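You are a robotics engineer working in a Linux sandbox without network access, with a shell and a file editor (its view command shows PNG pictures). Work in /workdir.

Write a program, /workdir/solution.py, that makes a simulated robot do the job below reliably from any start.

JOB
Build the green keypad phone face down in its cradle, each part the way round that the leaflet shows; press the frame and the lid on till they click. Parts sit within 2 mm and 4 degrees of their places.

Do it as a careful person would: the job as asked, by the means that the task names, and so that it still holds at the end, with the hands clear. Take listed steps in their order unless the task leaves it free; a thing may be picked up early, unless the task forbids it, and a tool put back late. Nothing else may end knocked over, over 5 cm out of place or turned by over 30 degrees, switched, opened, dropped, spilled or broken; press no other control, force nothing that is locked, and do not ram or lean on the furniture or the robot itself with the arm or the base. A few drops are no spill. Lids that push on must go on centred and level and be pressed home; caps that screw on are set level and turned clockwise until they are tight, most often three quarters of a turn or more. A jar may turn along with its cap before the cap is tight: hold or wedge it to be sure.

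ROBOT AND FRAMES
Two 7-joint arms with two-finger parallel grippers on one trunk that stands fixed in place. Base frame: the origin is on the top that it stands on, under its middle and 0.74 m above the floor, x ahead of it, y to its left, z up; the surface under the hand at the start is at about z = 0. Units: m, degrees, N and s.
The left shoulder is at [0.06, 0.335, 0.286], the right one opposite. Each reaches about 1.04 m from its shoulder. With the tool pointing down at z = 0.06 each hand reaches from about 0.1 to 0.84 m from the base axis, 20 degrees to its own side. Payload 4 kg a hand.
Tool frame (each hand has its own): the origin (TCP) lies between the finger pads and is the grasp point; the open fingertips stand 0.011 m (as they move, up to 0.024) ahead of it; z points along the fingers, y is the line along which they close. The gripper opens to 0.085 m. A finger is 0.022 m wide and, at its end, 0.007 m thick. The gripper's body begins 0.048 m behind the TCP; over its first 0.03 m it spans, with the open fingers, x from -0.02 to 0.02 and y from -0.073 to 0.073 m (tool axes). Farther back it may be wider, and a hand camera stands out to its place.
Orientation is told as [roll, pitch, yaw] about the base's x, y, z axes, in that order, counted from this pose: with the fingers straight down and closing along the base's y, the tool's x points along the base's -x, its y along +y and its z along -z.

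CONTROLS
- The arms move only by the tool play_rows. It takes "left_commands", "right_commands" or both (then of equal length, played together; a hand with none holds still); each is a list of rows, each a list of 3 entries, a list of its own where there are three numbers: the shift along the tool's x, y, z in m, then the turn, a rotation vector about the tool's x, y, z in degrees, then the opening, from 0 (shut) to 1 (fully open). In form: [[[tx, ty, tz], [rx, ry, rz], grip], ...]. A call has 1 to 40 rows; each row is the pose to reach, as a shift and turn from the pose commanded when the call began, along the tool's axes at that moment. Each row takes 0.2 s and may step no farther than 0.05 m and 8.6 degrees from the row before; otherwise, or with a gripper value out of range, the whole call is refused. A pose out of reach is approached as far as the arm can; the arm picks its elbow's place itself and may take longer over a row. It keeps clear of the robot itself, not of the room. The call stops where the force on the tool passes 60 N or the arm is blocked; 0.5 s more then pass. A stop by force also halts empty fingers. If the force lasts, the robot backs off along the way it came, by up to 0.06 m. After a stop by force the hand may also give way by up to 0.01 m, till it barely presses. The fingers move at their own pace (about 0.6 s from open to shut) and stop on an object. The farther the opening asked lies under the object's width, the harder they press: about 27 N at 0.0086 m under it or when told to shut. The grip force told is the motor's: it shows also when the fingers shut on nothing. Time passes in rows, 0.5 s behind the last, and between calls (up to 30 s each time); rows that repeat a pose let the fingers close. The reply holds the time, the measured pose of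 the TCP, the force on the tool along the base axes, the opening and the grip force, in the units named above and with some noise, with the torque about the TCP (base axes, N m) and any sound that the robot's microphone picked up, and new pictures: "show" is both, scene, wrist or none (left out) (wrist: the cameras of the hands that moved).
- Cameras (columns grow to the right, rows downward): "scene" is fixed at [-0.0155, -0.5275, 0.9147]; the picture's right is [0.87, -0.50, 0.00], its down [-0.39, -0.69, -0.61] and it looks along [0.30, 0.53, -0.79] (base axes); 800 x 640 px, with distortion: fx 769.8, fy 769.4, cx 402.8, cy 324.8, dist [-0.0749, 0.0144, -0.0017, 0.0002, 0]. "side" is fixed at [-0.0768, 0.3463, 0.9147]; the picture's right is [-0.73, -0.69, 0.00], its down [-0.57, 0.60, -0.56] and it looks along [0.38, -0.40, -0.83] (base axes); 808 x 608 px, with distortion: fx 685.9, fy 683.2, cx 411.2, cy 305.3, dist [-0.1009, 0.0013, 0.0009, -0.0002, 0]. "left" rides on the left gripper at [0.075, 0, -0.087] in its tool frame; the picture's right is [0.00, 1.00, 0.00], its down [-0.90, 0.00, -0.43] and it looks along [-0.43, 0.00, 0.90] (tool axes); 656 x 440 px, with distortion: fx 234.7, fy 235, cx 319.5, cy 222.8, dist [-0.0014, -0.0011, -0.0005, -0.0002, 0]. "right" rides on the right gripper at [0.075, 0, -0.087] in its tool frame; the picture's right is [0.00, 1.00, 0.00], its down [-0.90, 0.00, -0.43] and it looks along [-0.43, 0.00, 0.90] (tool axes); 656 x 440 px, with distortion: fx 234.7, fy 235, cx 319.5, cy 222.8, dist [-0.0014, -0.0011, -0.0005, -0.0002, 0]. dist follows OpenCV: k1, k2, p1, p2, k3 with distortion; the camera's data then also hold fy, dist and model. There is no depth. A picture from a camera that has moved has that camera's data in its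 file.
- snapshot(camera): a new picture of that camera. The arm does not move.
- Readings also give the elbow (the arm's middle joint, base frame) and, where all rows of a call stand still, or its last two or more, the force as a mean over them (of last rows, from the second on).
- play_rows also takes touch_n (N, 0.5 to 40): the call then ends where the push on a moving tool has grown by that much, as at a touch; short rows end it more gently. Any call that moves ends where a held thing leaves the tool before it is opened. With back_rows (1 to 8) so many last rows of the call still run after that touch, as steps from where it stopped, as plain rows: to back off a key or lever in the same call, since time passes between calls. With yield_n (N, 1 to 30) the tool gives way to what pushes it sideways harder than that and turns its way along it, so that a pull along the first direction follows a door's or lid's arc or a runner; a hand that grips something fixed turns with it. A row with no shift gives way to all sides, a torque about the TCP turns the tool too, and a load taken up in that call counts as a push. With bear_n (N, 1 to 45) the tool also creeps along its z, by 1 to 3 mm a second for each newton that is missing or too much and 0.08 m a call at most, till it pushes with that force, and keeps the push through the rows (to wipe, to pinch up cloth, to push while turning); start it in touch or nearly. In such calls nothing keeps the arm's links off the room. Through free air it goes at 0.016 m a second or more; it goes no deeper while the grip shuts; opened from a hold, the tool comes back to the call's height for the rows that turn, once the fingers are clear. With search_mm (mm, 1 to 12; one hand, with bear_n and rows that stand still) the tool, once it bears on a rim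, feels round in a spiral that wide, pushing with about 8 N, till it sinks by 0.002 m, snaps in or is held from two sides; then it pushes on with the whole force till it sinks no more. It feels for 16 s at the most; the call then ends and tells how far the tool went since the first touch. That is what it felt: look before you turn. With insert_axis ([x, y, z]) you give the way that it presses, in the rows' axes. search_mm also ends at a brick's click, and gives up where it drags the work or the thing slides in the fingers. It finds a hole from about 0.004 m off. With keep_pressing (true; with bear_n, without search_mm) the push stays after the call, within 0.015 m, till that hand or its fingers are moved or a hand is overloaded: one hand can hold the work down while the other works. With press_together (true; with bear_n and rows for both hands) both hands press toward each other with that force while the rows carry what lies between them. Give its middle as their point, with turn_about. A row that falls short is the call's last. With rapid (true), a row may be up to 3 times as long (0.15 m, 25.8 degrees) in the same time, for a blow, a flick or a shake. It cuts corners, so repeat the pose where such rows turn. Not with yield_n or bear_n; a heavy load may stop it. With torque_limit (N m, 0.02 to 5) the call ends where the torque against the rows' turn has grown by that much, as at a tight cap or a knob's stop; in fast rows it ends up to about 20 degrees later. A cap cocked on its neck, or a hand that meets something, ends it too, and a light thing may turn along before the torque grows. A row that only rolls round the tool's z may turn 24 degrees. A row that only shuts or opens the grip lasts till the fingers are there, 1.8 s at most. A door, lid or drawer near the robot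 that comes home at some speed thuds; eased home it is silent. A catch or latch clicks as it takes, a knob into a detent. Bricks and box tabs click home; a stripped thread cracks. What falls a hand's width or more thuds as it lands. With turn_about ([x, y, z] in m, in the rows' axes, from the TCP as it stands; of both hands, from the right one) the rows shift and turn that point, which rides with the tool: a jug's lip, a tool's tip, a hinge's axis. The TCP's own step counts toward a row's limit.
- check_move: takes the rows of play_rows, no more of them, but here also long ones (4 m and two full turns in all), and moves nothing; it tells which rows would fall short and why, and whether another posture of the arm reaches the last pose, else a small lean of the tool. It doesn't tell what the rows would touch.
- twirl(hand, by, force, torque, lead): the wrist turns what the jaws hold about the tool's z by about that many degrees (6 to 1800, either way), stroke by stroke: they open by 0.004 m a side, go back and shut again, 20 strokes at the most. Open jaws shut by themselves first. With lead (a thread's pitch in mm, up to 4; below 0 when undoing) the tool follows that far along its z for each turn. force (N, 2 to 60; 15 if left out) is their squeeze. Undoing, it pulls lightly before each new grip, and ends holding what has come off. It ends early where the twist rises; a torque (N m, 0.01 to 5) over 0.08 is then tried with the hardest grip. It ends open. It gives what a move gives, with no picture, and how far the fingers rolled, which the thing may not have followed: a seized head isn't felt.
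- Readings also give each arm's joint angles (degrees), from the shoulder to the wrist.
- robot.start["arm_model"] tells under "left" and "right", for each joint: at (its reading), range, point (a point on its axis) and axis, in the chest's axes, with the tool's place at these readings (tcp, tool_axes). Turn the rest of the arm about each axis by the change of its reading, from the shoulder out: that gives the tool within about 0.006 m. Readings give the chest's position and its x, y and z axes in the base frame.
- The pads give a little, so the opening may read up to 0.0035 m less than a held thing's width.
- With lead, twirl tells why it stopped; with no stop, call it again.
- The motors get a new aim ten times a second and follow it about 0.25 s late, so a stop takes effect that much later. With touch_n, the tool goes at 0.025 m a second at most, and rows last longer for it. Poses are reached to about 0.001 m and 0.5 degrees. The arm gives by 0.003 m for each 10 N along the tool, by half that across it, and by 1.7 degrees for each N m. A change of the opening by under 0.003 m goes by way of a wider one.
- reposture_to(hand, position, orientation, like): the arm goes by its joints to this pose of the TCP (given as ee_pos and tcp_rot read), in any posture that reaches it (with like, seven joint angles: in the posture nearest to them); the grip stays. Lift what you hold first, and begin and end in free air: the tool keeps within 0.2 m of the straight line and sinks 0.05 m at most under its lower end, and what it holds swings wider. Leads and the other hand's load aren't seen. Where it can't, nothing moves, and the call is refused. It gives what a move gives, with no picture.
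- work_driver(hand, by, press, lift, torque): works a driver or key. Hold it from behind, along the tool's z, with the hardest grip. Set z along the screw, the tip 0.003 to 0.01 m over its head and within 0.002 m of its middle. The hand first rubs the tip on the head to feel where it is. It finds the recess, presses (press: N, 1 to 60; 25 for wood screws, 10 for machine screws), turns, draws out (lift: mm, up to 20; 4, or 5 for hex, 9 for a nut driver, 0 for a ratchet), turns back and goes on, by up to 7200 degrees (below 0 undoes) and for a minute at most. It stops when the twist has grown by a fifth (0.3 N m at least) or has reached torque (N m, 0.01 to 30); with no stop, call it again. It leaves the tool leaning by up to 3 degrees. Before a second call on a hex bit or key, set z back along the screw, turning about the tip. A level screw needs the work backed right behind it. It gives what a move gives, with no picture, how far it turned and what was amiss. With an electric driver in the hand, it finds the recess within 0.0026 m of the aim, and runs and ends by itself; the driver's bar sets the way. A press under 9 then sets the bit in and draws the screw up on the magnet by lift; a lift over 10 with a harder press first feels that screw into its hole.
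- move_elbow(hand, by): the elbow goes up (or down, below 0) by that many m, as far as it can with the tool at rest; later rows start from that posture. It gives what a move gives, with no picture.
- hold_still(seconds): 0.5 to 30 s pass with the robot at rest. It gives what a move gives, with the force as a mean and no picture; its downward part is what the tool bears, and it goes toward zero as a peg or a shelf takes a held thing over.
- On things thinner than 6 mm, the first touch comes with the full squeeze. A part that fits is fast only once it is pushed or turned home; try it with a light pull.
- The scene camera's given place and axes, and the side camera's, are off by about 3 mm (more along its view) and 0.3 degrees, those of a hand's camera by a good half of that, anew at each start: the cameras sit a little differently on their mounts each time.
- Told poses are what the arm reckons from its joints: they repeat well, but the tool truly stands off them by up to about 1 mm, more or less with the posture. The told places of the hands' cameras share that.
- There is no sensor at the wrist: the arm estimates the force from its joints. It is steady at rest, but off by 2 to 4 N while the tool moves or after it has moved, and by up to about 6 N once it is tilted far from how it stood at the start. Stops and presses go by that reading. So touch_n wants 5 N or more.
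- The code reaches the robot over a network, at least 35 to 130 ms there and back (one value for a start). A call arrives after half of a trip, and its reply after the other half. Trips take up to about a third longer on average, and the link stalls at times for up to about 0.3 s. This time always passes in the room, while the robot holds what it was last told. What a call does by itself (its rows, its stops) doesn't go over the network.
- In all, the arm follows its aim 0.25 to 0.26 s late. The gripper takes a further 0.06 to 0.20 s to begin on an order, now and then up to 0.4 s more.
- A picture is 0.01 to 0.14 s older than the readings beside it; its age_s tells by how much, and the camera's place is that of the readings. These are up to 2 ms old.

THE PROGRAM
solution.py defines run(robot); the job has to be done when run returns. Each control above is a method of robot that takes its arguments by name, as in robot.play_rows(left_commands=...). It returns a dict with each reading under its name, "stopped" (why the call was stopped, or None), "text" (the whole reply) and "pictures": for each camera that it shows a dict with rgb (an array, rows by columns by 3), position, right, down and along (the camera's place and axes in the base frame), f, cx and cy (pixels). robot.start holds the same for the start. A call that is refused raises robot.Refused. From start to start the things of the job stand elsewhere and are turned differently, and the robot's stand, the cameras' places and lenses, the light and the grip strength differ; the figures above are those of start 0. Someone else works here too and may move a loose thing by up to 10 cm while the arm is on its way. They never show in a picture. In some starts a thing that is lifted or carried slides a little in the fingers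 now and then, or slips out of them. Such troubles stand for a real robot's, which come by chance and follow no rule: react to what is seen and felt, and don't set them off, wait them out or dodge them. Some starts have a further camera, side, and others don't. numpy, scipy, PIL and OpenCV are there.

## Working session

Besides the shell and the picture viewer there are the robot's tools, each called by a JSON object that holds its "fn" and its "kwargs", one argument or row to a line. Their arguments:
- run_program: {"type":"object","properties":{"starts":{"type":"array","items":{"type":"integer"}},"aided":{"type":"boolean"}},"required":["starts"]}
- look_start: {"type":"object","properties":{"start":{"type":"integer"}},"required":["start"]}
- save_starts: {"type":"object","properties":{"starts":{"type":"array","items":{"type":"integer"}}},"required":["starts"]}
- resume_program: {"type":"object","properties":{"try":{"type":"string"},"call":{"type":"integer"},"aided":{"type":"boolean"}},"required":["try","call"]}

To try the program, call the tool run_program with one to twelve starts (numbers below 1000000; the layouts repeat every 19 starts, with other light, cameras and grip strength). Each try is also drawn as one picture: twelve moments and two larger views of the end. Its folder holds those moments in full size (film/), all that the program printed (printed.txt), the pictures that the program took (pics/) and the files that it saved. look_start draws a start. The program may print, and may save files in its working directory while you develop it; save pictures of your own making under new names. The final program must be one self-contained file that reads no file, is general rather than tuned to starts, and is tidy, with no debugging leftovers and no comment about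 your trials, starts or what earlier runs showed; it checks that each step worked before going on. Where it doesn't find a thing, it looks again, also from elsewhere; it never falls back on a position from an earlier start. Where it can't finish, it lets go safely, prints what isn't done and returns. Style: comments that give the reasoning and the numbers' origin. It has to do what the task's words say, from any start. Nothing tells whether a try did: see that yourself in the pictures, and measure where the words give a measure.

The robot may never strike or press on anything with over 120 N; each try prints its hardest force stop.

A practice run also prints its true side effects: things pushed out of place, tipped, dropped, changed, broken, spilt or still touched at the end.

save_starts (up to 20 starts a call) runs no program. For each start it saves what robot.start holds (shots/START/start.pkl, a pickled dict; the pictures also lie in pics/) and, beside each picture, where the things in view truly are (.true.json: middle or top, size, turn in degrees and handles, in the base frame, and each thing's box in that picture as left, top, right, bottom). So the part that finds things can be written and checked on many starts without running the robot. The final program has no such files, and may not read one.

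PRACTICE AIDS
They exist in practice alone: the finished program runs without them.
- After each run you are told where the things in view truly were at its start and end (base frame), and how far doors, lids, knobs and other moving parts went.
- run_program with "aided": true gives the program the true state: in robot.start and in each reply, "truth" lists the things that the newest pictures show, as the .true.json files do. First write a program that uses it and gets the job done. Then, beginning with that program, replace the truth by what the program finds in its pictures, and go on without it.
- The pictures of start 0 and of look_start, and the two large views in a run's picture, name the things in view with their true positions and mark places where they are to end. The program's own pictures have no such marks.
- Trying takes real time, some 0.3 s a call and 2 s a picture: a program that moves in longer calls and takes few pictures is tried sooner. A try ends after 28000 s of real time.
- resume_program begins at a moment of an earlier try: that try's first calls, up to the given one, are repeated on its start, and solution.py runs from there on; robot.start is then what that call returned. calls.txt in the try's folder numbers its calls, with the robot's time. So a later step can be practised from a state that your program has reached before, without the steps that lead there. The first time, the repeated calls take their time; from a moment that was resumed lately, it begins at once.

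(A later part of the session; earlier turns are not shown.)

```bash
cd /workdir; ls; cat mk.sh; wc -l src/*; cat src/10_head.py src/20_models.py
```

```text
dev
mk.sh
out
pics
runs
shots
solution.py
src
src_v1
src_v2
start0
#!/bin/sh
cd /workdir
if [ "$1" = final ]; then
  cat src/*.py | python -c "
import sys,re
s=sys.stdin.read()
s=s.replace('''    def note(self, *args):\n        pass\n\n''','')
s=re.sub(r'^ *self\.note\(.*\n','',s,flags=re.M)
open('solution.py','w').write(s)"
else cat src/*.py dev/hook.py > solution.py; fi
python -c "import ast;ast.parse(open('solution.py').read())"; wc -l solution.py
   56 src/10_head.py
  169 src/20_models.py
  291 src/30_vision.py
  271 src/40_arm.py
  829 src/50_task.py
 1616 total
import collections
import copy
import itertools

import cv2
import numpy as np
from scipy.spatial.transform import Rotation


# ------------------------------------------------------------------ poses

def shift(x=0.0, y=0.0, z=0.0):
    pose = np.eye(4)
    pose[:3, 3] = x, y, z
    return pose


def turn(x=0.0, y=0.0, z=0.0):
    """The pose that turns by this rotation vector."""
    pose = np.eye(4)
    pose[:3, :3] = Rotation.from_rotvec([x, y, z], degrees=True).as_matrix()
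    return pose


def rotvec(pose):
    return Rotation.from_matrix(pose[:3, :3]).as_rotvec(degrees=True)


def apply(pose, points):
    return np.asarray(points, float) @ pose[:3, :3].T + pose[:3, 3]


def between(a, b):
    """Pose b as seen from pose a."""
    return np.linalg.inv(a) @ b


def heading(pose):
    """Direction of a pose's x axis in the table plane (its y axis is read: that stays level when a tool leans)."""
    return np.degrees(np.arctan2(-pose[0, 1], pose[1, 1]))


def wrap(angle, period=360.0):
    return (angle + period / 2) % period - period / 2


def norm(vector):
    return float(np.linalg.norm(vector))


class Trouble(Exception):
    """A step did not work out; the text says what was seen or felt."""


class OutOfReach(Trouble):
    """The arm did not get to a pose."""


# ------------------------------------------------------------------ what the things look like

# A paint is a box in the colour space of View: lightness, red over green, blue over yellow.
# The boxes hold what the hand cameras show of each surface in light and shade, once the mat is balanced.
PAINTS = {
    "black": ((3.0, 4.35), (-0.10, 0.08), (-0.05, 0.20)),
    "glass": ((3.0, 4.60), (-0.30, 0.04), (-0.05, 0.20)),   # black that mirrors, amid green
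    "dark": ((3.0, 4.50), (-0.04, 0.16), (-0.25, 0.12)),    # a narrow black into which gold or copper bleeds
    "jet": ((3.0, 4.05), (-0.04, 0.16), (-0.25, 0.12)),     # darker than anything else is in the hand's shadow
    "slate": ((3.9, 4.65), (-0.04, 0.04), (-0.02, 0.07)),
    "cream": ((4.9, 5.62), (0.00, 0.07), (-0.18, -0.07)),
    "white": ((4.8, 5.62), (-0.01, 0.06), (-0.07, 0.00)),
    "green": ((3.6, 5.00), (-0.80, -0.42), (-0.08, 0.03)),
    "blue": ((4.2, 5.00), (-0.48, -0.12), (0.20, 0.75)),
    "gold": ((4.5, 5.55), (0.08, 0.27), (-0.75, -0.28)),
    "orange": ((4.2, 5.20), (0.27, 0.58), (-1.30, -0.55)),
    "copper": ((4.2, 5.05), (0.18, 0.42), (-0.80, -0.25)),
    "red": ((4.1, 5.00), (0.42, 1.10), (-0.60, -0.15)),
    "pale": ((4.8, 5.62), (-0.01, 0.25), (-0.15, 0.02)),   # a small bright patch into which red bleeds
    "paper": ((4.3, 5.62), (-0.01, 0.07), (-0.14, -0.02)),
    "board": ((4.6, 5.50), (-0.085, -0.025), (0.05, 0.15)),
    "mat": ((4.4, 5.30), (-0.27, -0.17), (0.01, 0.09)),
}

SLACK = np.array([0.2, 0.06, 0.06])   # in each channel, a difference that is just clear to see

# A face is a prism over an outline (anticlockwise), from one height to another; a print has no thickness.
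Face = collections.namedtuple("Face", "outline low top paint")
# Samples of edges: foot and top of the wall, the directions outward and along, the paints on both sides, and
# whether the edge belongs to a narrow stripe, which a rough pose would mistake for its neighbour.
Edges = collections.namedtuple("Edges", "low top normal tangent inside outside narrow")


def alike(paint, other):
    return all(a[0] < b[1] and b[0] < a[1] for a, b in zip(PAINTS[paint], PAINTS[other]))


def box(u0, u1, v0, v1, corner=0.0):
    corners = [(u1 - corner, v1 - corner), (u0 + corner, v1 - corner), (u0 + corner, v0 + corner),
               (u1 - corner, v0 + corner)]
    angles = np.radians(np.linspace(0, 90, 7 if corner else 1))
    return np.vstack([np.add(centre, corner * np.c_[np.cos(angles + k * np.pi / 2), np.sin(angles + k * np.pi / 2)])
                      for k, centre in enumerate(corners)])


def disc(u, v, radius):
    angles = np.linspace(0, 2 * np.pi, 48, endpoint=False)
    return np.c_[u + radius * np.cos(angles), v + radius * np.sin(angles)]


def along(outline, spacing):
    """Evenly spaced points on an outline with their outward normals."""
    sides = np.roll(outline, -1, axis=0) - outline
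    lengths = np.linalg.norm(sides, axis=1)
    ends = np.cumsum(lengths)
    count = max(8, int(ends[-1] / spacing))
    runs = (np.arange(count) + 0.5) / count * ends[-1]
    index = np.searchsorted(ends, runs)
    direction = sides[index] / lengths[index, None]
    points = outline[index] + direction * (runs - ends[index] + lengths[index])[:, None]
    return points, direction[:, ::-1] * (1, -1)


class Model:
    """A thing as its body and the faces on it, in its own frame: u toward the phone's top end, v across, z up
    from its underside. From these come probes (spots of known paint) and edge samples."""

    def __init__(self, name, faces, height=None):
        self.name, self.faces = name, faces
        self.body = faces[0]
        self.length, self.width = np.ptp(self.body.outline, axis=0)
        self.height = height or max(face.top for face in faces)
        self.small = self.length < 30
        self.rim = np.pad(along(self.body.outline, 3)[0], ((0, 0), (0, 1)))   # points round its underside
        self.sample_edges()
        self.place_probes()

    def uppermost(self, point, below):
        """The number of the last face before this one that covers the point, or -1."""
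        covering = [index for index, face in enumerate(self.faces[:below])
                    if cv2.pointPolygonTest(face.outline.astype(np.float32), tuple(map(float, point)), False) > 0]
        return covering[-1] if covering else -1

    def sample_edges(self):
        samples = []
        for index, face in enumerate(self.faces):
            narrow = not self.small and np.ptp(face.outline, axis=0).min() < 3
            for point, normal in zip(*along(face.outline, 0.7 if self.small else 1.5)):
                if self.uppermost(point - 0.5 * normal, len(self.faces)) == index:
                    under = self.uppermost(point + 0.7 * normal, index)
                    samples.append(((*point, face.low), (*point, face.top), (*normal, 0), (-normal[1], normal[0], 0),
                                    face.paint or "", under >= 0 and self.faces[under].paint or "", narrow))
        self.edges = Edges(*map(np.array, zip(*samples)))

    def place_probes(self):
        """Groups of spots: one for each paint, and a ring round the body where its paint must not be.

        Colours bleed by about two pixels, so the spots keep 3 mm from borders where there is room for that."""
        cell = 0.25
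        origin = self.body.outline.min(axis=0) - 1
        paints = np.zeros((np.ptp(self.body.outline, axis=0)[::-1] / cell + 9).astype(int), np.uint8)
        names = [None] + list(dict.fromkeys(face.paint for face in self.faces if face.paint))
        for face in self.faces:
            cv2.fillPoly(paints, [np.round((face.outline - origin) / cell).astype(np.int32)], names.index(face.paint))
        points, normals = along(self.body.outline, (self.length + self.width) / 12)
        around = "jet" if self.body.paint == "dark" else self.body.paint
        self.probes = [(around, False, points + (2.5 if self.small else 3.5) * normals)]
        for number, paint in enumerate(names[1:], 1):
            depth = cv2.distanceTransform((paints == number).astype(np.uint8), cv2.DIST_L2, 5) * cell
            spots = np.argwhere(depth >= min(3.0, 0.7 * depth.max()))[:, ::-1] * cell + origin
            chosen = [spots[0]]
            gaps = np.full(len(spots), np.inf)
            for _ in range(10 if self.small or number > 1 else 28):   # each as far as can be from those before
                gaps = np.minimum(gaps, np.linalg.norm(spots - chosen[-1], axis=1))
                chosen.append(spots[gaps.argmax()])
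            self.probes.append((paint, True, np.array(chosen)))


def printed(outline, height, paint):
    return Face(outline, height, height, paint)


def block(name, length, width, height, paint):
    return Model(name, [Face(box(-length / 2, length / 2, -width / 2, width / 2), 0, height, paint)])


# All sizes were measured in close pictures from the hand cameras.
PHONE = box(-63, 63, -27, 27, 7)
CRADLE = Model("cradle", [
    Face(box(-82.15, 82.15, -41.9, 41.9, 7), -12, 0, "cream"),
    printed(np.array([[80, 0], [70, 10], [70, -10]], float), 0.3, "red")])
SHELL = Model("front shell", [
    Face(PHONE, 0, 3.4, "green"),
    printed(box(-0.3, 43.5, -17.9, 17.9, 1), 1.5, "glass"),
    printed(box(-49.9, -8.8, -19.8, 19.8, 3), 1.5, None)], height=8.4)
EARPIECE = Model("earpiece", [
    Face(box(-9, 9, -4.5, 4.5, 2), 0, 2.8, "dark"),
    printed(box(-5.5, 5.5, -3.05, 3.05, 2.5), 3.2, "gold")])
DISPLAY = Model("display", [
    Face(box(-25, 25, -19.9, 19.9), 0, 3, "white"),
    printed(box(-24.8, -10.8, -12, 12), 3.4, "orange")])
KEYPAD = Model("keypad", [
    Face(box(-23, 23, -22, 22, 2.5), 0, 3, "white"),
    printed(box(17.3, 21.2, -15, 15), 3.3, "blue")]
    + [printed(disc(u, v, 1.5), 3.2, None) for u in (-19, -11, -3, 5, 13) for v in (-13, 0, 13)])
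LOGIC_BOARD = Model("logic board", [
    Face(np.array([(60.3, 17.5), (53.3, 17.5), (53.3, 24.45), (-53.3, 24.45), (-53.3, 17.5), (-60.3, 17.5),
                   (-60.3, -17.5), (-53.3, -17.5), (-53.3, -24.45), (53.3, -24.45), (53.3, -17.5), (60.3, -17.5)]),
         0, 1.7, "blue"),
    printed(box(-47.5, -21.6, 0.5, 17.3, 1), 2.8, "gold"),
    printed(box(-1.8, 22.1, -12.9, 12.9, 1), 5, "white")])
FRAME = Model("middle frame", [Face(PHONE, 0, 7, "slate")]
              + [printed(box(-0.6, 4.5, v - 1.25, v + 1.25), 7.3, "gold") for v in (-6, -10, -14)], height=12)
MOTOR = Model("vibration motor", [
    Face(box(-8, 8, -3.5, 3.5, 1), 0, 5.7, "red"),
    printed(box(-4.1, 4.1, -2.05, 2.05), 6, "pale")])
CAMERA = Model("square camera", [
    Face(box(-5.5, 5.5, -5.5, 5.5, 1), 0, 4.8, "copper"),
    printed(disc(0, 0, 4.35), 6, "dark")])
LOUDSPEAKER = Model("loudspeaker", [
    Face(disc(0, 0, 10), 0, 5.7, "white"),
    printed(disc(0, 0, 7.85), 6, "black")])
BATTERY = Model("battery", [
    Face(box(-28, 28, -19, 19, 1.5), 0, 6, "cream"),
    printed(box(19, 27.8, -18.8, 18.8), 6, "red")])
LID = Model("lid", [Face(PHONE, 0, 9, "green"), printed(disc(50.2, 0, 6.65), 9.2, "glass")]
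            + [printed(box(u - 0.9, u + 0.9, -18, 18), 9, None) for u in range(-50, -15, 5)])
```

```bash
cd /workdir; cat src/30_vision.py
```

```text
# ------------------------------------------------------------------ finding things in the hand cameras

FULL_OPENING = 85.0
# A hand camera's told place in the tool frame; its axes are the picture's right, its down and the line of sight.
TOLD_MOUNT = shift(75, 0, -87.5) @ turn(y=-25.5) @ turn(z=90)
MAT_COLOUR = np.array([92.0, 120.0, 112.0])   # the mat in neutral light; each camera is balanced to it


def tip_reach(opening):
    """How far the fingertips stand ahead of the TCP: they swing on 57 mm links (fitted to touches on a plate)."""
    return 24.4 - 57.15 + np.sqrt(57.15 ** 2 - (opening / 2 - 5.5) ** 2)


def colour_gain(pictures):
    """What to multiply a camera's colours by. The mat is the commonest greenish surface above the fingers."""
    pixels = np.vstack([picture["rgb"][:250].reshape(-1, 3) for picture in pictures]) + 4.0
    red, blue = np.log(pixels[:, 0] / pixels[:, 1]), np.log(pixels[:, 2] / pixels[:, 1])
    on_mat = (-0.5 < red) & (red < -0.12) & (-0.25 < blue) & (blue < 0.12) & (pixels[:, 1] > 45)
    return MAT_COLOUR / (np.median(pixels[on_mat], axis=0) - 4) if on_mat.any() else np.ones(3)


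def corners(xs, ys, zs):
    return np.array(list(itertools.product(xs, ys, zs)), float)


def sample(image, pixels):
    pixels = pixels.astype(np.float32)
    return cv2.remap(image, pixels[..., 0], pixels[..., 1], cv2.INTER_LINEAR, borderMode=cv2.BORDER_REPLICATE)


class View:
    """One picture of a hand camera with the pose of its hand."""

    def __init__(self, picture, tool, opening, mount, gain):
        self.picture, self.tool = picture, tool
        self.camera = tool @ mount
        self.image = cv2.GaussianBlur((picture["rgb"] * gain).astype(np.float32), (0, 0), 0.6)
        # In logarithms shade changes only the lightness; the 20 keeps the grain of dark pixels down.
        red, green, blue = np.moveaxis(np.log(self.image + 20), 2, 0)
        self.colour = (red + green + blue) / 3, red - green, blue - (red + green) / 2
        self.maps = {}
        self.hidden = np.zeros(red.shape, np.uint8)
        self.hide_hand(opening)

    def project(self, points):
        x, y, depth = np.moveaxis(apply(np.linalg.inv(self.camera), points), -1, 0)
        x, y = x / np.maximum(depth, 1), y / np.maximum(depth, 1)
        k1, k2, p1, p2, k3 = self.picture.get("dist", np.zeros(5))
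        r2 = np.minimum(x * x + y * y, 4)
        stretch = 1 + r2 * (k1 + r2 * (k2 + r2 * k3))
        column = (x * stretch + 2 * p1 * x * y + p2 * (r2 + 2 * x * x)) * self.picture["f"]
        row = (y * stretch + 2 * p2 * x * y + p1 * (r2 + 2 * y * y)) * self.picture.get("fy", self.picture["f"])
        return np.stack([column + self.picture["cx"], row + self.picture["cy"]], axis=-1)

    def frame_edge(self, pose, points, tangents, normals):
        """Where edge samples lie in the picture, and the directions along and outward there."""
        pixels, ahead, outside = (self.project(apply(pose, points + 0.1 * step)) for step in (0, tangents, normals))
        lengthwise = (ahead - pixels) / (np.linalg.norm(ahead - pixels, axis=1, keepdims=True) + 1e-9)
        across = lengthwise[:, ::-1] * (-1, 1)
        return pixels, lengthwise, across * np.sign(((outside - pixels) * across).sum(axis=1, keepdims=True))

    def hull(self, pose, points):
        """A mask of what a convex solid covers in the picture."""
        mask = np.zeros_like(self.hidden)
        pixels = np.clip(self.project(apply(pose, points)), -5000, 5000)
        return cv2.fillConvexPoly(mask, cv2.convexHull(np.round(pixels).astype(np.int32)), 1)

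    def hide_hand(self, opening):
        half, tip = opening / 2, tip_reach(opening)
        solids = [corners((-20, 20), (-34, 34), (-70, -48))]
        for sign in (1, -1):
            pad = corners((-11.5, 11.5), (sign * half, sign * (half + 8)), (tip - 38, tip))
            knuckle = corners((-15, 15), (sign * (half + 4), sign * (half + 24)), (tip - 52, tip - 30))
            root = corners((-20, 20), (sign * 24, sign * 66), (-62, -56))
            solids += [pad, np.vstack([knuckle, corners((-9, 9), (sign * (half + 10),), (tip - 8,))]),
                       np.vstack([knuckle, root])]
        for solid in solids:
            self.hidden |= self.hull(self.tool, solid)

    def without(self, *things):
        """The same view with these things (model, pose) counted as being in the way."""
        view = copy.copy(self)
        for model, pose in things:
            solid = [(*point, z) for point in model.body.outline for z in (0, model.height)]
            view.hidden = view.hidden | self.hull(pose, solid)
        return view

    def sees(self, pixels, margin=1):
        hidden = cv2.dilate(self.hidden, np.ones((2 * margin + 1,) * 2, np.uint8))
        hidden = cv2.copyMakeBorder(hidden[4:-4, 4:-4], 4, 4, 4, 4, cv2.BORDER_CONSTANT, value=1)
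        return sample(hidden, pixels[None] if pixels.ndim == 2 else pixels).reshape(pixels.shape[:-1]) == 0

    def unlike(self, paint):
        """Per pixel: 0 where the colour is this paint's, rising to 1 where it is clearly another."""
        if paint not in self.maps:
            distance = sum(((channel - np.clip(channel, *limits)) / slack) ** 2
                           for channel, limits, slack in zip(self.colour, PAINTS[paint], SLACK))
            self.maps[paint] = (distance / (1 + distance)).astype(np.float32)
        return self.maps[paint]


def grid(pose, count, step):
    """Points in a pose's xy plane, count steps each way from its origin."""
    ticks = np.arange(-count, count + 1) * step
    us, vs = np.meshgrid(ticks, ticks, indexing="ij")
    return apply(pose, np.stack([us, vs, np.zeros_like(us)], axis=-1))


def paint_maps(views, points, paints):
    """How unlike each paint the points look, as a mean over the views that show them; 0.5 where none does."""
    pixels = [view.project(points) for view in views]
    shown = [view.sees(spots).astype(np.float32) for view, spots in zip(views, pixels)]
    return {paint: (sum(seen * sample(view.unlike(paint), spots) for view, spots, seen in zip(views, pixels, shown))
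                    + 0.005) / (sum(shown) + 0.01) for paint in paints}


def search(model, views, guess, reach, angles, step, allowed=None):
    """Slide and turn the model's probes in the plane of the guess; the best misfit (0 to 1) and its pose."""
    pad = int((np.hypot(model.length, model.width) / 2 + 4) / step) + 1
    count = int(reach / step)
    points = grid(guess @ shift(z=model.body.top), count + pad, step)
    maps = {}
    for paint, unlike in paint_maps(views, points, {group[0] for group in model.probes}).items():
        maps[paint, True], maps[paint, False] = unlike, 1 - unlike
    size = 2 * count + 1
    barred = np.zeros((size, size), np.float32)
    if allowed:
        barred += ~allowed(points[pad:-pad, pad:-pad])
    best = np.inf, guess
    for angle in angles:
        rotation = turn(z=angle)
        total = barred.copy()
        for paint, wanted, spots in model.probes:
            cells = np.round(spots @ rotation[:2, :2].T / step).astype(int) + pad
            misfit = sum(maps[paint, wanted][i:i + size, j:j + size] for i, j in cells) / len(cells)
            total += misfit ** 2 / len(model.probes)   # squared, so that no group can be made up for by the others
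        i, j = np.unravel_index(total.argmin(), total.shape)
        if total[i, j] < best[0] ** 2:
            best = float(total[i, j]) ** 0.5, guess @ shift((i - count) * step, (j - count) * step) @ rotation
    return best


def find_patches(views, paint, plane, reach, step):
    """Compact patches of a paint in a pose's xy plane: the pose of each (its y along the longer side) and its sides."""
    count = int(reach / step)
    unlike = paint_maps(views, grid(plane, count, step), [paint])[paint]
    mask = cv2.morphologyEx((unlike < 0.4).astype(np.uint8), cv2.MORPH_OPEN, np.ones((3, 3)))
    for contour in cv2.findContours(mask.T.copy(), cv2.RETR_EXTERNAL, cv2.CHAIN_APPROX_NONE)[0]:
        middle, sides, angle = cv2.minAreaRect(contour)
        if cv2.contourArea(cv2.convexHull(contour)) > 0.6 * sides[0] * sides[1]:
            place = shift(*(np.array(middle) - count) * step) @ turn(z=angle + 90 * (sides[0] > sides[1]))
            yield plane @ place, *(np.sort(sides) + 1) * step


def find_tumbled(part, view, plane, reach, step, slack):
    """Pose and sides of each patch that may be a small part on its back or side: of its body's paint, as large as a
    face that it can stand on (or up to slack larger), and sharply set off all round, which a shadow is not."""
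    faces = [(a, b) for a, b, c in itertools.permutations((part.length, part.width, part.height)) if a <= b and c < 4 * a]
    for pose, short, long in find_patches([view], part.body.paint, plane, reach, step):
        if any(0.7 * a < short < a + slack and 0.7 * b < long < b + slack for a, b in faces):
            points, normals = along(box(-short / 2, short / 2, -long / 2, long / 2), 1.5)
            ring = view.project(apply(pose, np.pad([points - 1.5 * normals, points + 2.5 * normals], [(0, 0)] * 2 + [(0, 1)])))
            inner, outer = sample(np.dstack(view.colour), ring) / SLACK
            if np.percentile(np.linalg.norm(inner - outer, axis=1), 30) > 2:
                yield pose, short, long


def match_edges(edges, pose, view, reach):
    """Look across each visible edge sample for the picture's edge, up to reach pixels off.

    Returns the samples (model frame), their normals in the picture, the pixels found, a weight (0: none found) and
    whether each has to show: the outline of a dark body may be lost in shadow."""
    pixels, tangent, normal = view.frame_edge(pose, edges.top, edges.tangent, edges.normal)
    # Where a wall shows, its top, its foot and its shadow lie side by side and cannot be told apart.
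    wall = ((view.project(apply(pose, edges.low)) - pixels) * normal).sum(axis=1)
    offsets = np.arange(-reach - 2, reach + 2.01, 0.5)
    line = pixels[:, None] + offsets[:, None] * normal[:, None]
    profile = sum(sample(view.image, line + side * tangent[:, None]) for side in (-0.8, 0, 0.8)) / 3
    slope = np.linalg.norm(profile[:, 2:] - profile[:, :-2], axis=2)[:, 2:-2]   # at offsets[3:-3]
    # Crossing outward, the inside paint has to end or the outside paint has to begin.
    change = np.zeros_like(slope)
    for paints, sign in ((edges.inside, 1), (edges.outside, -1)):
        for paint in set(paints) - {""}:
            unlike = sample(view.unlike(paint), line[paints == paint])
            change[paints == paint] += sign * (unlike[:, 6:] - unlike[:, :-6])
    peaks = (slope[:, 1:-1] >= slope[:, :-2]) & (slope[:, 1:-1] > slope[:, 2:])
    sharpness = slope - cv2.erode(slope, np.ones((1, 9), np.uint8))   # a shadow's rim is soft
    merit = peaks * sharpness[:, 1:-1] ** 0.75 * np.clip(change[:, 1:-1] + 0.3, 0, 0.8)
    merit *= np.exp(-0.5 * (offsets[4:-4] / reach) ** 2)
    at, rows = merit.argmax(axis=1), np.arange(len(pixels))
    before, peak, after = (slope[rows, at + k] for k in range(3))
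    offset = offsets[4 + at] + 0.25 * (before - after) / np.minimum(before - 2 * peak + after, -1e-6)
    weight = np.clip((peak - 3) / 12, 0, 1) * np.clip(change[rows, at + 1] * 2 + 0.3, 0, 1) * peaks[rows, at]
    used = view.sees(pixels, 3) & (wall < 0.5) & ~(edges.narrow & (reach > 2))
    plain = (edges.inside != "dark") | (edges.outside != "")
    return [column[used] for column in (edges.top, normal, pixels + offset[:, None] * normal, weight, plain)]


def nudged(pose, step):
    return pose @ shift(*step[:3]) @ turn(*step[3:])


def fit(edges, views, pose, spread, prior=None, rough=4):
    """Bring the edges onto the pictures' edges, from a pose that is up to rough pixels off. The pose is also drawn
    toward the prior one (else the first), with this spread along and about its own axes.

    Returns the pose and the share of the visible edge that was found there."""
    prior, spread = pose if prior is None else prior, np.array(spread, float)
    for reach in (rough, rough, 3, 2, 2):
        tolerance = reach if reach > 2 else 1.0
        matches = [(view, *match_edges(edges, pose, view, reach)) for view in views]
        weight, plain = (np.concatenate([match[index] for match in matches]) for index in (4, 5))
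        if weight[plain].sum() < 8:
            return pose, 0.0

        def misses(pose):
            return np.concatenate([((view.project(apply(pose, points)) - found) * normal).sum(axis=1)
                                   for view, points, normal, found, _, _ in matches])

        for _ in range(3):
            miss = misses(pose)
            slopes = np.array([(misses(nudged(pose, step)) - miss) / 0.01 for step in np.eye(6) * 0.01]).T
            trust = weight * np.clip(1 - (miss / tolerance) ** 2, 0, 1) ** 2
            # Neighbouring samples err alike: a picture counts as 20 measurements, each good to 0.25 pixels.
            trust *= 20 * len(views) / len(miss) / 0.25 ** 2
            drift = between(prior, pose)
            drift = np.r_[drift[:3, 3], rotvec(drift)]
            system = slopes.T @ (slopes * trust[:, None]) + np.diag(spread ** -2)
            pose = nudged(pose, np.linalg.solve(system, -slopes.T @ (trust * miss) - drift / spread ** 2))
    return pose, float(np.mean(((abs(misses(pose)) < 0.8) & (weight > 0.1))[plain]))


def best_fit(edges, views, starts, spread, rough):
    """The best supported fit from several starts. A second round takes up the fine edges that the first passed by."""
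    best = starts[0], 0.0
    for start in starts:
        first = fit(edges, views, start, spread, rough=rough)
        best = max(best, first, fit(edges, views, first[0], spread, rough=3), key=lambda found: found[1])
        if best[1] > 0.9:
            break
    return best


def find_mount(views):
    """The camera's true place on its hand, from views with the fingers wide open.

    The hand stands still in its camera's pictures, so in their mean it is sharp against a blur. Five of its edges
    on each side (tool frame, dark on the inside) are slid until they lie on the strongest contrast."""
    tip, samples = tip_reach(FULL_OPENING), []
    for side in (1, -1):
        y = side * FULL_OPENING / 2
        for start, end, outward in (
                ((-10, y, tip - 26), (-10, y, tip - 5), (-1, 0, 0)),                            # pad's far edge
                ((-6, y, tip - 0.3), (6, y, tip - 0.3), (0, 0, 1)),                             # its tip
                ((11, y + 2 * side, tip - 34), (11, y + 2 * side, tip - 4), (0, side, 0)),      # rubber on metal
                ((11, y + 3 * side, tip - 36.8), (11, y + 6 * side, tip - 36.8), (0, 0, 1)),    # metal's rear end
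                ((10.8, 9 * side, -48.8), (10.8, 14 * side, -48.8), (0, 0, 1))):                # the body's front
            samples += [(point, np.subtract(end, start) / 100, outward) for point in np.linspace(start, end, 10)]
    points, tangents, normals = map(np.array, zip(*samples))
    view, grey = views[0], np.mean([view.image.mean(axis=2) for view in views], axis=0)
    across = view.frame_edge(view.tool, points, tangents, normals)[2]
    offset = np.zeros(3)
    for step in (0.55, 0.12, 0.03):   # the first grid spans 5.5 mm each way, over three times the usual error
        trials = offset + corners(*[np.arange(-10, 11) * step] * 3)
        pixels = view.project(apply(view.tool, points + trials[:, None]))
        contrast = sample(grey, pixels + 0.8 * across) - sample(grey, pixels - 0.8 * across)
        offset = trials[(np.sign(contrast) * np.sqrt(abs(contrast))).mean(axis=1).argmax()]
    return shift(*-offset) @ TOLD_MOUNT


def find_leaflet(views, cradle):
    """The leaflet's foot as the line x = a + b y: mat or a parts board lie before it and paper behind it."""
    ys = cradle[1, 3] + np.arange(-200, 201, 8)
    xs = cradle[0, 3] + np.arange(60, 300, 2)
    points = corners(xs, ys, [0]).reshape(len(xs), len(ys), 3)
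    paper = []
    for view in views:
        pixels = view.project(points)
        paper.append(np.where(view.sees(pixels), 1 - sample(view.unlike("paper"), pixels), 0.0))
    paper = np.max(paper, axis=0).astype(np.float32)
    begins = np.zeros_like(paper)
    begins[4:-4] = sum(paper[4 + k:len(xs) - 4 + k] - paper[4 - k:len(xs) - 4 - k] for k in (1, 2, 3, 4)) / 4
    columns = np.broadcast_to(np.arange(len(ys)), paper.shape)
    lines = []
    for slope in np.arange(-0.3, 0.301, 0.01):
        rows = np.arange(len(xs))[:, None] + slope * (ys - cradle[1, 3]) / 2
        score = sample(begins, np.stack([columns, rows], axis=-1)).mean(axis=1)
        lines.append((score.max(), xs[score.argmax()] - slope * cradle[1, 3], slope))
    return max(lines)
```

```bash
cd /workdir; cat src/40_arm.py
```

```text
# ------------------------------------------------------------------ the arms

DOWN = turn(y=180)               # the tool with its fingers straight down
PAD_HALF_WIDTH = 11.0
UPPER_ARM, FOREARM, WRIST_TO_TCP = 421.0, 314.0, 310.0   # distances between the joints of arm_model
SHOULDER = {"left": np.array([60.0, 335.0, 286.0]), "right": np.array([60.0, -335.0, 286.0])}
OUTWARD = {"left": 1.0, "right": -1.0}

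# Balls (x, y, z, radius; tool frame) that cover fingers, knuckles, body, wrist and cameras.
HAND_BALLS = np.array([
    [0, 30, 5, 16], [0, -30, 5, 16], [0, 38, -22, 22], [0, -38, -22, 22], [0, 45, -60, 28], [0, -45, -60, 28],
    [0, 0, -95, 45], [0, 0, -145, 45], [0, 0, -200, 46], [0, 0, -255, 46], [0, 0, -310, 50],
    [78, 0, -98, 30], [55, 25, -170, 30], [55, -25, -170, 30], [-50, 0, -120, 28]], float)
# Capsules (end, end, radius) round the two arm bases and the trunk's foot, plate and pole.
ROBOT_BODY = [((60, 332, 0), (60, 332, 290), 52), ((60, -332, 0), (60, -332, 290), 52), ((0, 0, 0), (0, 0, 20), 52),
              ((-90, 0, 95), (50, 0, 95), 35), ((0, 0, 100), (-170, 0, 900), 20)]


def tips_height(pose, opening):
    """The height of the fingertips' lowest corner."""
    tips = corners((-PAD_HALF_WIDTH, PAD_HALF_WIDTH), (-opening / 2, opening / 2), (tip_reach(opening),))
    return apply(pose, tips)[:, 2].min()


def posture(side, pose, swivel):
    """Span from shoulder to wrist, bend and twist of the wrist, and balls that cover hand and forearm.

    swivel is how far the elbow leans outward from its highest place."""
    wrist = apply(pose, [0, 0, -WRIST_TO_TCP])
    span = norm(wrist - SHOULDER[side])
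    along = (wrist - SHOULDER[side]) / span
    foot = np.clip((UPPER_ARM ** 2 - FOREARM ** 2 + span ** 2) / (2 * span), 0, UPPER_ARM - 1)
    up = np.array([0, 0, 1.0]) - along * along[2]
    up /= norm(up)
    lean = np.radians(swivel)
    off_line = up * np.cos(lean) + np.cross(up, along) * OUTWARD[side] * np.sin(lean)
    elbow = SHOULDER[side] + foot * along + np.sqrt(UPPER_ARM ** 2 - foot ** 2) * off_line
    forearm = (wrist - elbow) / norm(wrist - elbow)
    tool_y, tool_z = pose[:3, 1], pose[:3, 2]
    hinge = np.cross(tool_z, forearm)
    bend = np.degrees(np.arctan2(norm(hinge), forearm @ tool_z))
    twist = np.degrees(np.arctan2(np.cross(hinge, tool_y) @ tool_z, hinge @ tool_y))
    centres = np.vstack([apply(pose, HAND_BALLS[:, :3]), np.linspace(elbow, wrist, 5)])
    return span, bend, twist, centres, np.r_[HAND_BALLS[:, 3], [48.0] * 5]


class Room:
    """What the arms must keep off: the robot's own body and the leaflet."""

    def __init__(self):
        # The leaflet's foot is the line x = a + b y. Until it is seen it is taken to stand close.
        self.leaflet_foot = (450.0, 0.0)

    def clearance(self, centres, radii):
        gaps = []
        for start, end, radius in ROBOT_BODY:
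            start, axis = np.array(start, float), np.subtract(end, start)
            share = np.clip((centres - start) @ axis / (axis @ axis), 0, 1)
            gaps.append(np.linalg.norm(centres - start - share[:, None] * axis, axis=1) - radius)
        # The leaflet's face leans back by 36 degrees.
        a, b = self.leaflet_foot
        gaps.append((a + b * centres[:, 1] - centres[:, 0]) * 0.81 + centres[:, 2] * 0.59)
        # Things on the table are up to 25 mm high; only the fingers (the first four balls) go down among them.
        gaps.append(np.r_[[np.inf] * 4, centres[4:, 2] - 20])
        return float((np.array(gaps) - radii).min())

    def margin(self, side, pose, swivels=(10, 30)):
        """The least spare (mm or degrees) to any limit of the arm or to an obstacle; below 0 the pose is barred."""
        best = -np.inf
        for swivel in swivels:
            span, bend, twist, centres, radii = posture(side, pose, swivel)
            # The elbow's range of 2 to 145 degrees allows spans of 243 to 735 mm.
            best = max(best, min(span - 250, 724 - span, 2 * (110 - bend), 2 * (bend - 6), 2 * (165 - abs(twist)),
                                 self.clearance(centres, radii) - 5))
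        return best


def straight(start, goal, step, turn_step=8.0, extra_turns=0):
    """Poses from start to goal: a straight line, the heading turning evenly (by extra full turns if asked)."""
    swing = wrap(heading(goal) - heading(start))
    rest = rotvec(between(turn(z=swing) @ start, goal))
    swing += 360 * extra_turns
    way = goal[:3, 3] - start[:3, 3]
    count = int(np.ceil(max(1, norm(way) / step, (abs(swing) + norm(rest)) / turn_step)))
    poses = []
    for share in np.arange(1, count + 1) / count:
        pose = turn(z=swing * share) @ start @ turn(*(rest * share))
        pose[:3, 3] = start[:3, 3] + way * share
        poses.append(pose)
    return poses


def arc(side, start, goal, extra_turns=0):
    """Like straight, but the wrist swings round the shoulder, so that it never comes nearer than at the ends."""
    def wrist_spot(pose):
        x, y, _ = apply(pose, [0, 0, -WRIST_TO_TCP]) - SHOULDER[side]
        return complex(x, y)

    first, last = np.log(wrist_spot(start)), np.log(wrist_spot(goal))
    for step in (36.0, 28.0, 20.0, 12.0):
        poses = straight(start, goal, step, step * 2 / 9, extra_turns)
        for index, pose in enumerate(poses, 1):
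            offset = np.exp(first + (last - first) * index / len(poses)) - wrist_spot(pose)
            pose[:2, 3] += offset.real, offset.imag
        if max(norm(b[:3, 3] - a[:3, 3]) for a, b in zip([start] + poses, poses)) < 45:   # a row may step 50 mm
            break
    return poses


def upright(pose):
    """The pose with the same wrist spot, heading and height whose fingers point straight down."""
    x, y, _ = apply(pose, [0, 0, -WRIST_TO_TCP])
    return shift(x, y, pose[2, 3]) @ turn(z=heading(pose)) @ DOWN


class Arm:
    def __init__(self, robot, side, room):
        self.robot, self.side, self.room = robot, side, room
        self.mount, self.gain = TOLD_MOUNT, None  # the camera's true place and its colour balance, once measured
        self.parked = False
        self.opening = FULL_OPENING               # as asked
        self.heard = ""
        self.read(robot.start)
        self.aim = self.pose.copy()               # the commanded pose, from which rows count

    def read(self, reply):
        roll, pitch, yaw = reply[self.side + "_tcp_rot"]
        place = shift(*np.multiply(reply[self.side + "_ee_pos"], 1000))
        self.pose = place @ turn(z=yaw) @ turn(y=pitch) @ turn(x=roll) @ DOWN
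        self.width = reply[self.side + "_gripper_width"] * 1000
        self.squeeze = reply[self.side + "_finger_force"]
        self.force = np.array(reply[self.side + "_force"])
        self.joints = reply[self.side + "_joint angles"]
        self.heard += str(reply.get("heard") or "")
        self.reply = reply

    def call(self, control, **arguments):
        try:
            self.read(control(**arguments))
        except self.robot.Refused as refusal:
            raise OutOfReach(f"the robot refused a move ({refusal})") from None

    def holds(self):
        return self.squeeze > 3 and self.width > max(2, self.opening)

    def send(self, poses, **options):
        grip = float(np.clip(self.opening / FULL_OPENING, 0, 1))
        steps = [between(self.aim, pose) for pose in poses]
        rows = [[(step[:3, 3] / 1000).tolist(), rotvec(step).tolist(), grip] for step in steps]
        self.call(self.robot.play_rows, **{self.side + "_commands": rows}, show="none", **options)
        self.aim = self.pose.copy() if self.reply["stopped"] or "bear_n" in options else poses[-1]
        return self.reply["stopped"]

    def misses(self, distance, angle):
        miss = between(self.aim, self.pose)
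        return norm(miss[:3, 3]) > distance or norm(rotvec(miss)) > angle

    def play(self, poses):
        """Go through the poses in free air."""
        self.parked, loaded = False, self.holds()
        # 18 rows keep a call's turn under 180 degrees, where a rotation vector would flip.
        for first in range(0, len(poses), 18):
            stopped = self.send(poses[first:first + 18])
            if stopped or self.misses(20, 6):
                break
        if not stopped and self.misses(1.3, 0.8):   # after a fast swing the arm may still be catching up
            stopped = self.send([self.aim] * 2)
        if not stopped and self.misses(1.3, 0.8) and not self.misses(20, 6):
            # Rows are relative, so an aim that was taken from a reading drifts off on a long way.
            self.aim = self.pose.copy()
            stopped = self.send(straight(self.aim, poses[-1], 10) + poses[-1:])
        if loaded and not self.holds():
            raise Trouble("the part has slipped out of the fingers")
        if "left the tool" in str(stopped):   # fingers that were only pressed against something report that too
            nearest = min(range(len(poses)), key=lambda index: norm(between(self.pose, poses[index])[:3, 3]))
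            self.play(straight(self.aim, poses[nearest], 10) + poses[nearest + 1:])
        elif stopped or self.misses(4, 2.5):
            self.aim = self.pose.copy()
            raise OutOfReach(f"the {self.side} hand did not get to its pose ({stopped or 'the arm fell short'})")

    def feel(self, goal, step=1.0, force=6.0):
        """Go toward the goal until something is touched; tells whether it was. The force reading wanders by 4 N."""
        self.parked = False
        return bool(self.send(straight(self.aim, goal, step)[-40:], touch_n=force))

    def move(self, goal, step=30.0):
        self.play(straight(self.aim, goal, step))

    def rise(self, height, step=10.0):
        self.move(shift(z=height) @ self.aim, step)

    def settle(self, goal, tolerance=0.35):
        """Come down onto a pose until it is met closely. The joints stick, so the hand lands some 0.3 mm off and
        ignores small corrections: it has to lift and land anew."""
        for _ in range(5):
            over = shift(z=3) @ goal
            self.play(straight(self.aim, over, 10) + [over, goal, goal])
            miss = self.pose[:3, 3] - goal[:3, 3]
            if norm(miss * (1, 1, 0.7)) < tolerance:
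                return
            self.aim = shift(*miss / 2) @ self.aim   # part of a miss comes back each time

    def set_opening(self, opening):
        self.opening = opening
        self.send([self.aim] * 2)

    def route(self, goal, height):
        """The clearest of a few ways to the goal that cross at this height (of the TCP) or above it."""
        def raised(pose, z):
            return shift(z=max(0.0, z - pose[2, 3])) @ pose

        def at_hub(pose):   # open space in front of the trunk, where the hand can turn
            return shift(320.0, 30.0 * OUTWARD[self.side], pose[2, 3]) @ turn(z=heading(pose)) @ DOWN

        best, best_margin = None, -np.inf
        twist = self.joints[6] * OUTWARD[self.side]
        enough = min(self.room.margin(self.side, self.aim) - 3, self.room.margin(self.side, goal) - 3, 10)
        for level, by_hub, uprightly in itertools.product((height, max(height, 170.0)), (False, True), (False, True)):
            outward, homeward = [self.aim, raised(self.aim, level)], [raised(goal, level), goal]
            if uprightly:
                outward, homeward = outward + [upright(outward[-1])], [upright(homeward[0])] + homeward
            if by_hub:
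                outward, homeward = outward + [at_hub(outward[-1])], [at_hub(homeward[0])] + homeward
            stops = outward + homeward
            ways = []
            for extra in (0, 1, -1):
                poses = [pose for index, (a, b) in enumerate(zip(stops, stops[1:])) if not np.allclose(a, b)
                         for pose in arc(self.side, a, b, extra * (index == len(outward) - 1))] or [goal]
                twists = np.unwrap([twist] + [posture(self.side, pose, 20)[2] for pose in poses], period=360)
                ways.append((abs(twists[-1]), poses))
            # The last joint cannot pass +-175 degrees, so only one sense of turning ends inside its range.
            poses = min(ways, key=lambda way: way[0])[1]
            margin = min(self.room.margin(self.side, pose) for pose in poses)
            if margin > best_margin:
                best, best_margin = poses, margin
            if margin >= enough:
                break
        return best

    def freest(self, poses):
        """The first of these poses with 5 mm to spare, else the one with the most."""
        return max(poses, key=lambda pose: min(self.room.margin(self.side, pose), 5))

    def travel(self, goal, height):
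        self.play(self.route(goal, height))

    def park(self):
        """Swing out to the side with the elbow up, which leaves the whole table to the other arm."""
        if self.parked:
            return
        outward = OUTWARD[self.side]
        self.travel(shift(150, 720 * outward, 200) @ turn(z=180 + 77 * outward) @ DOWN, 150)
        if self.joints[1] < 0:   # with the shoulder bent over backward its first joint would soon meet its end
            self.aim = self.pose.copy()
            self.call(self.robot.reposture_to, hand=self.side, position=self.reply[self.side + "_ee_pos"],
                      orientation=self.reply[self.side + "_tcp_rot"], like=[-77, 20, 0, 104, 0, 57, 0])
        self.call(self.robot.move_elbow, hand=self.side, by=0.3)
        self.parked = True

    def snapshot(self):
        """A picture with the pose and the opening that it was taken at."""
        return self.robot.snapshot(camera=self.side)["pictures"][self.side], self.pose, self.width

    def look(self):
        return View(*self.snapshot(), self.mount, self.gain)

    def calibrate(self, snapshots):
        """Colour balance and mount of the camera, from pictures of the mat with the fingers wide open."""
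        self.gain = colour_gain([picture for picture, _, _ in snapshots])
        self.mount = find_mount([View(*snapshot, TOLD_MOUNT, self.gain) for snapshot in snapshots])
```

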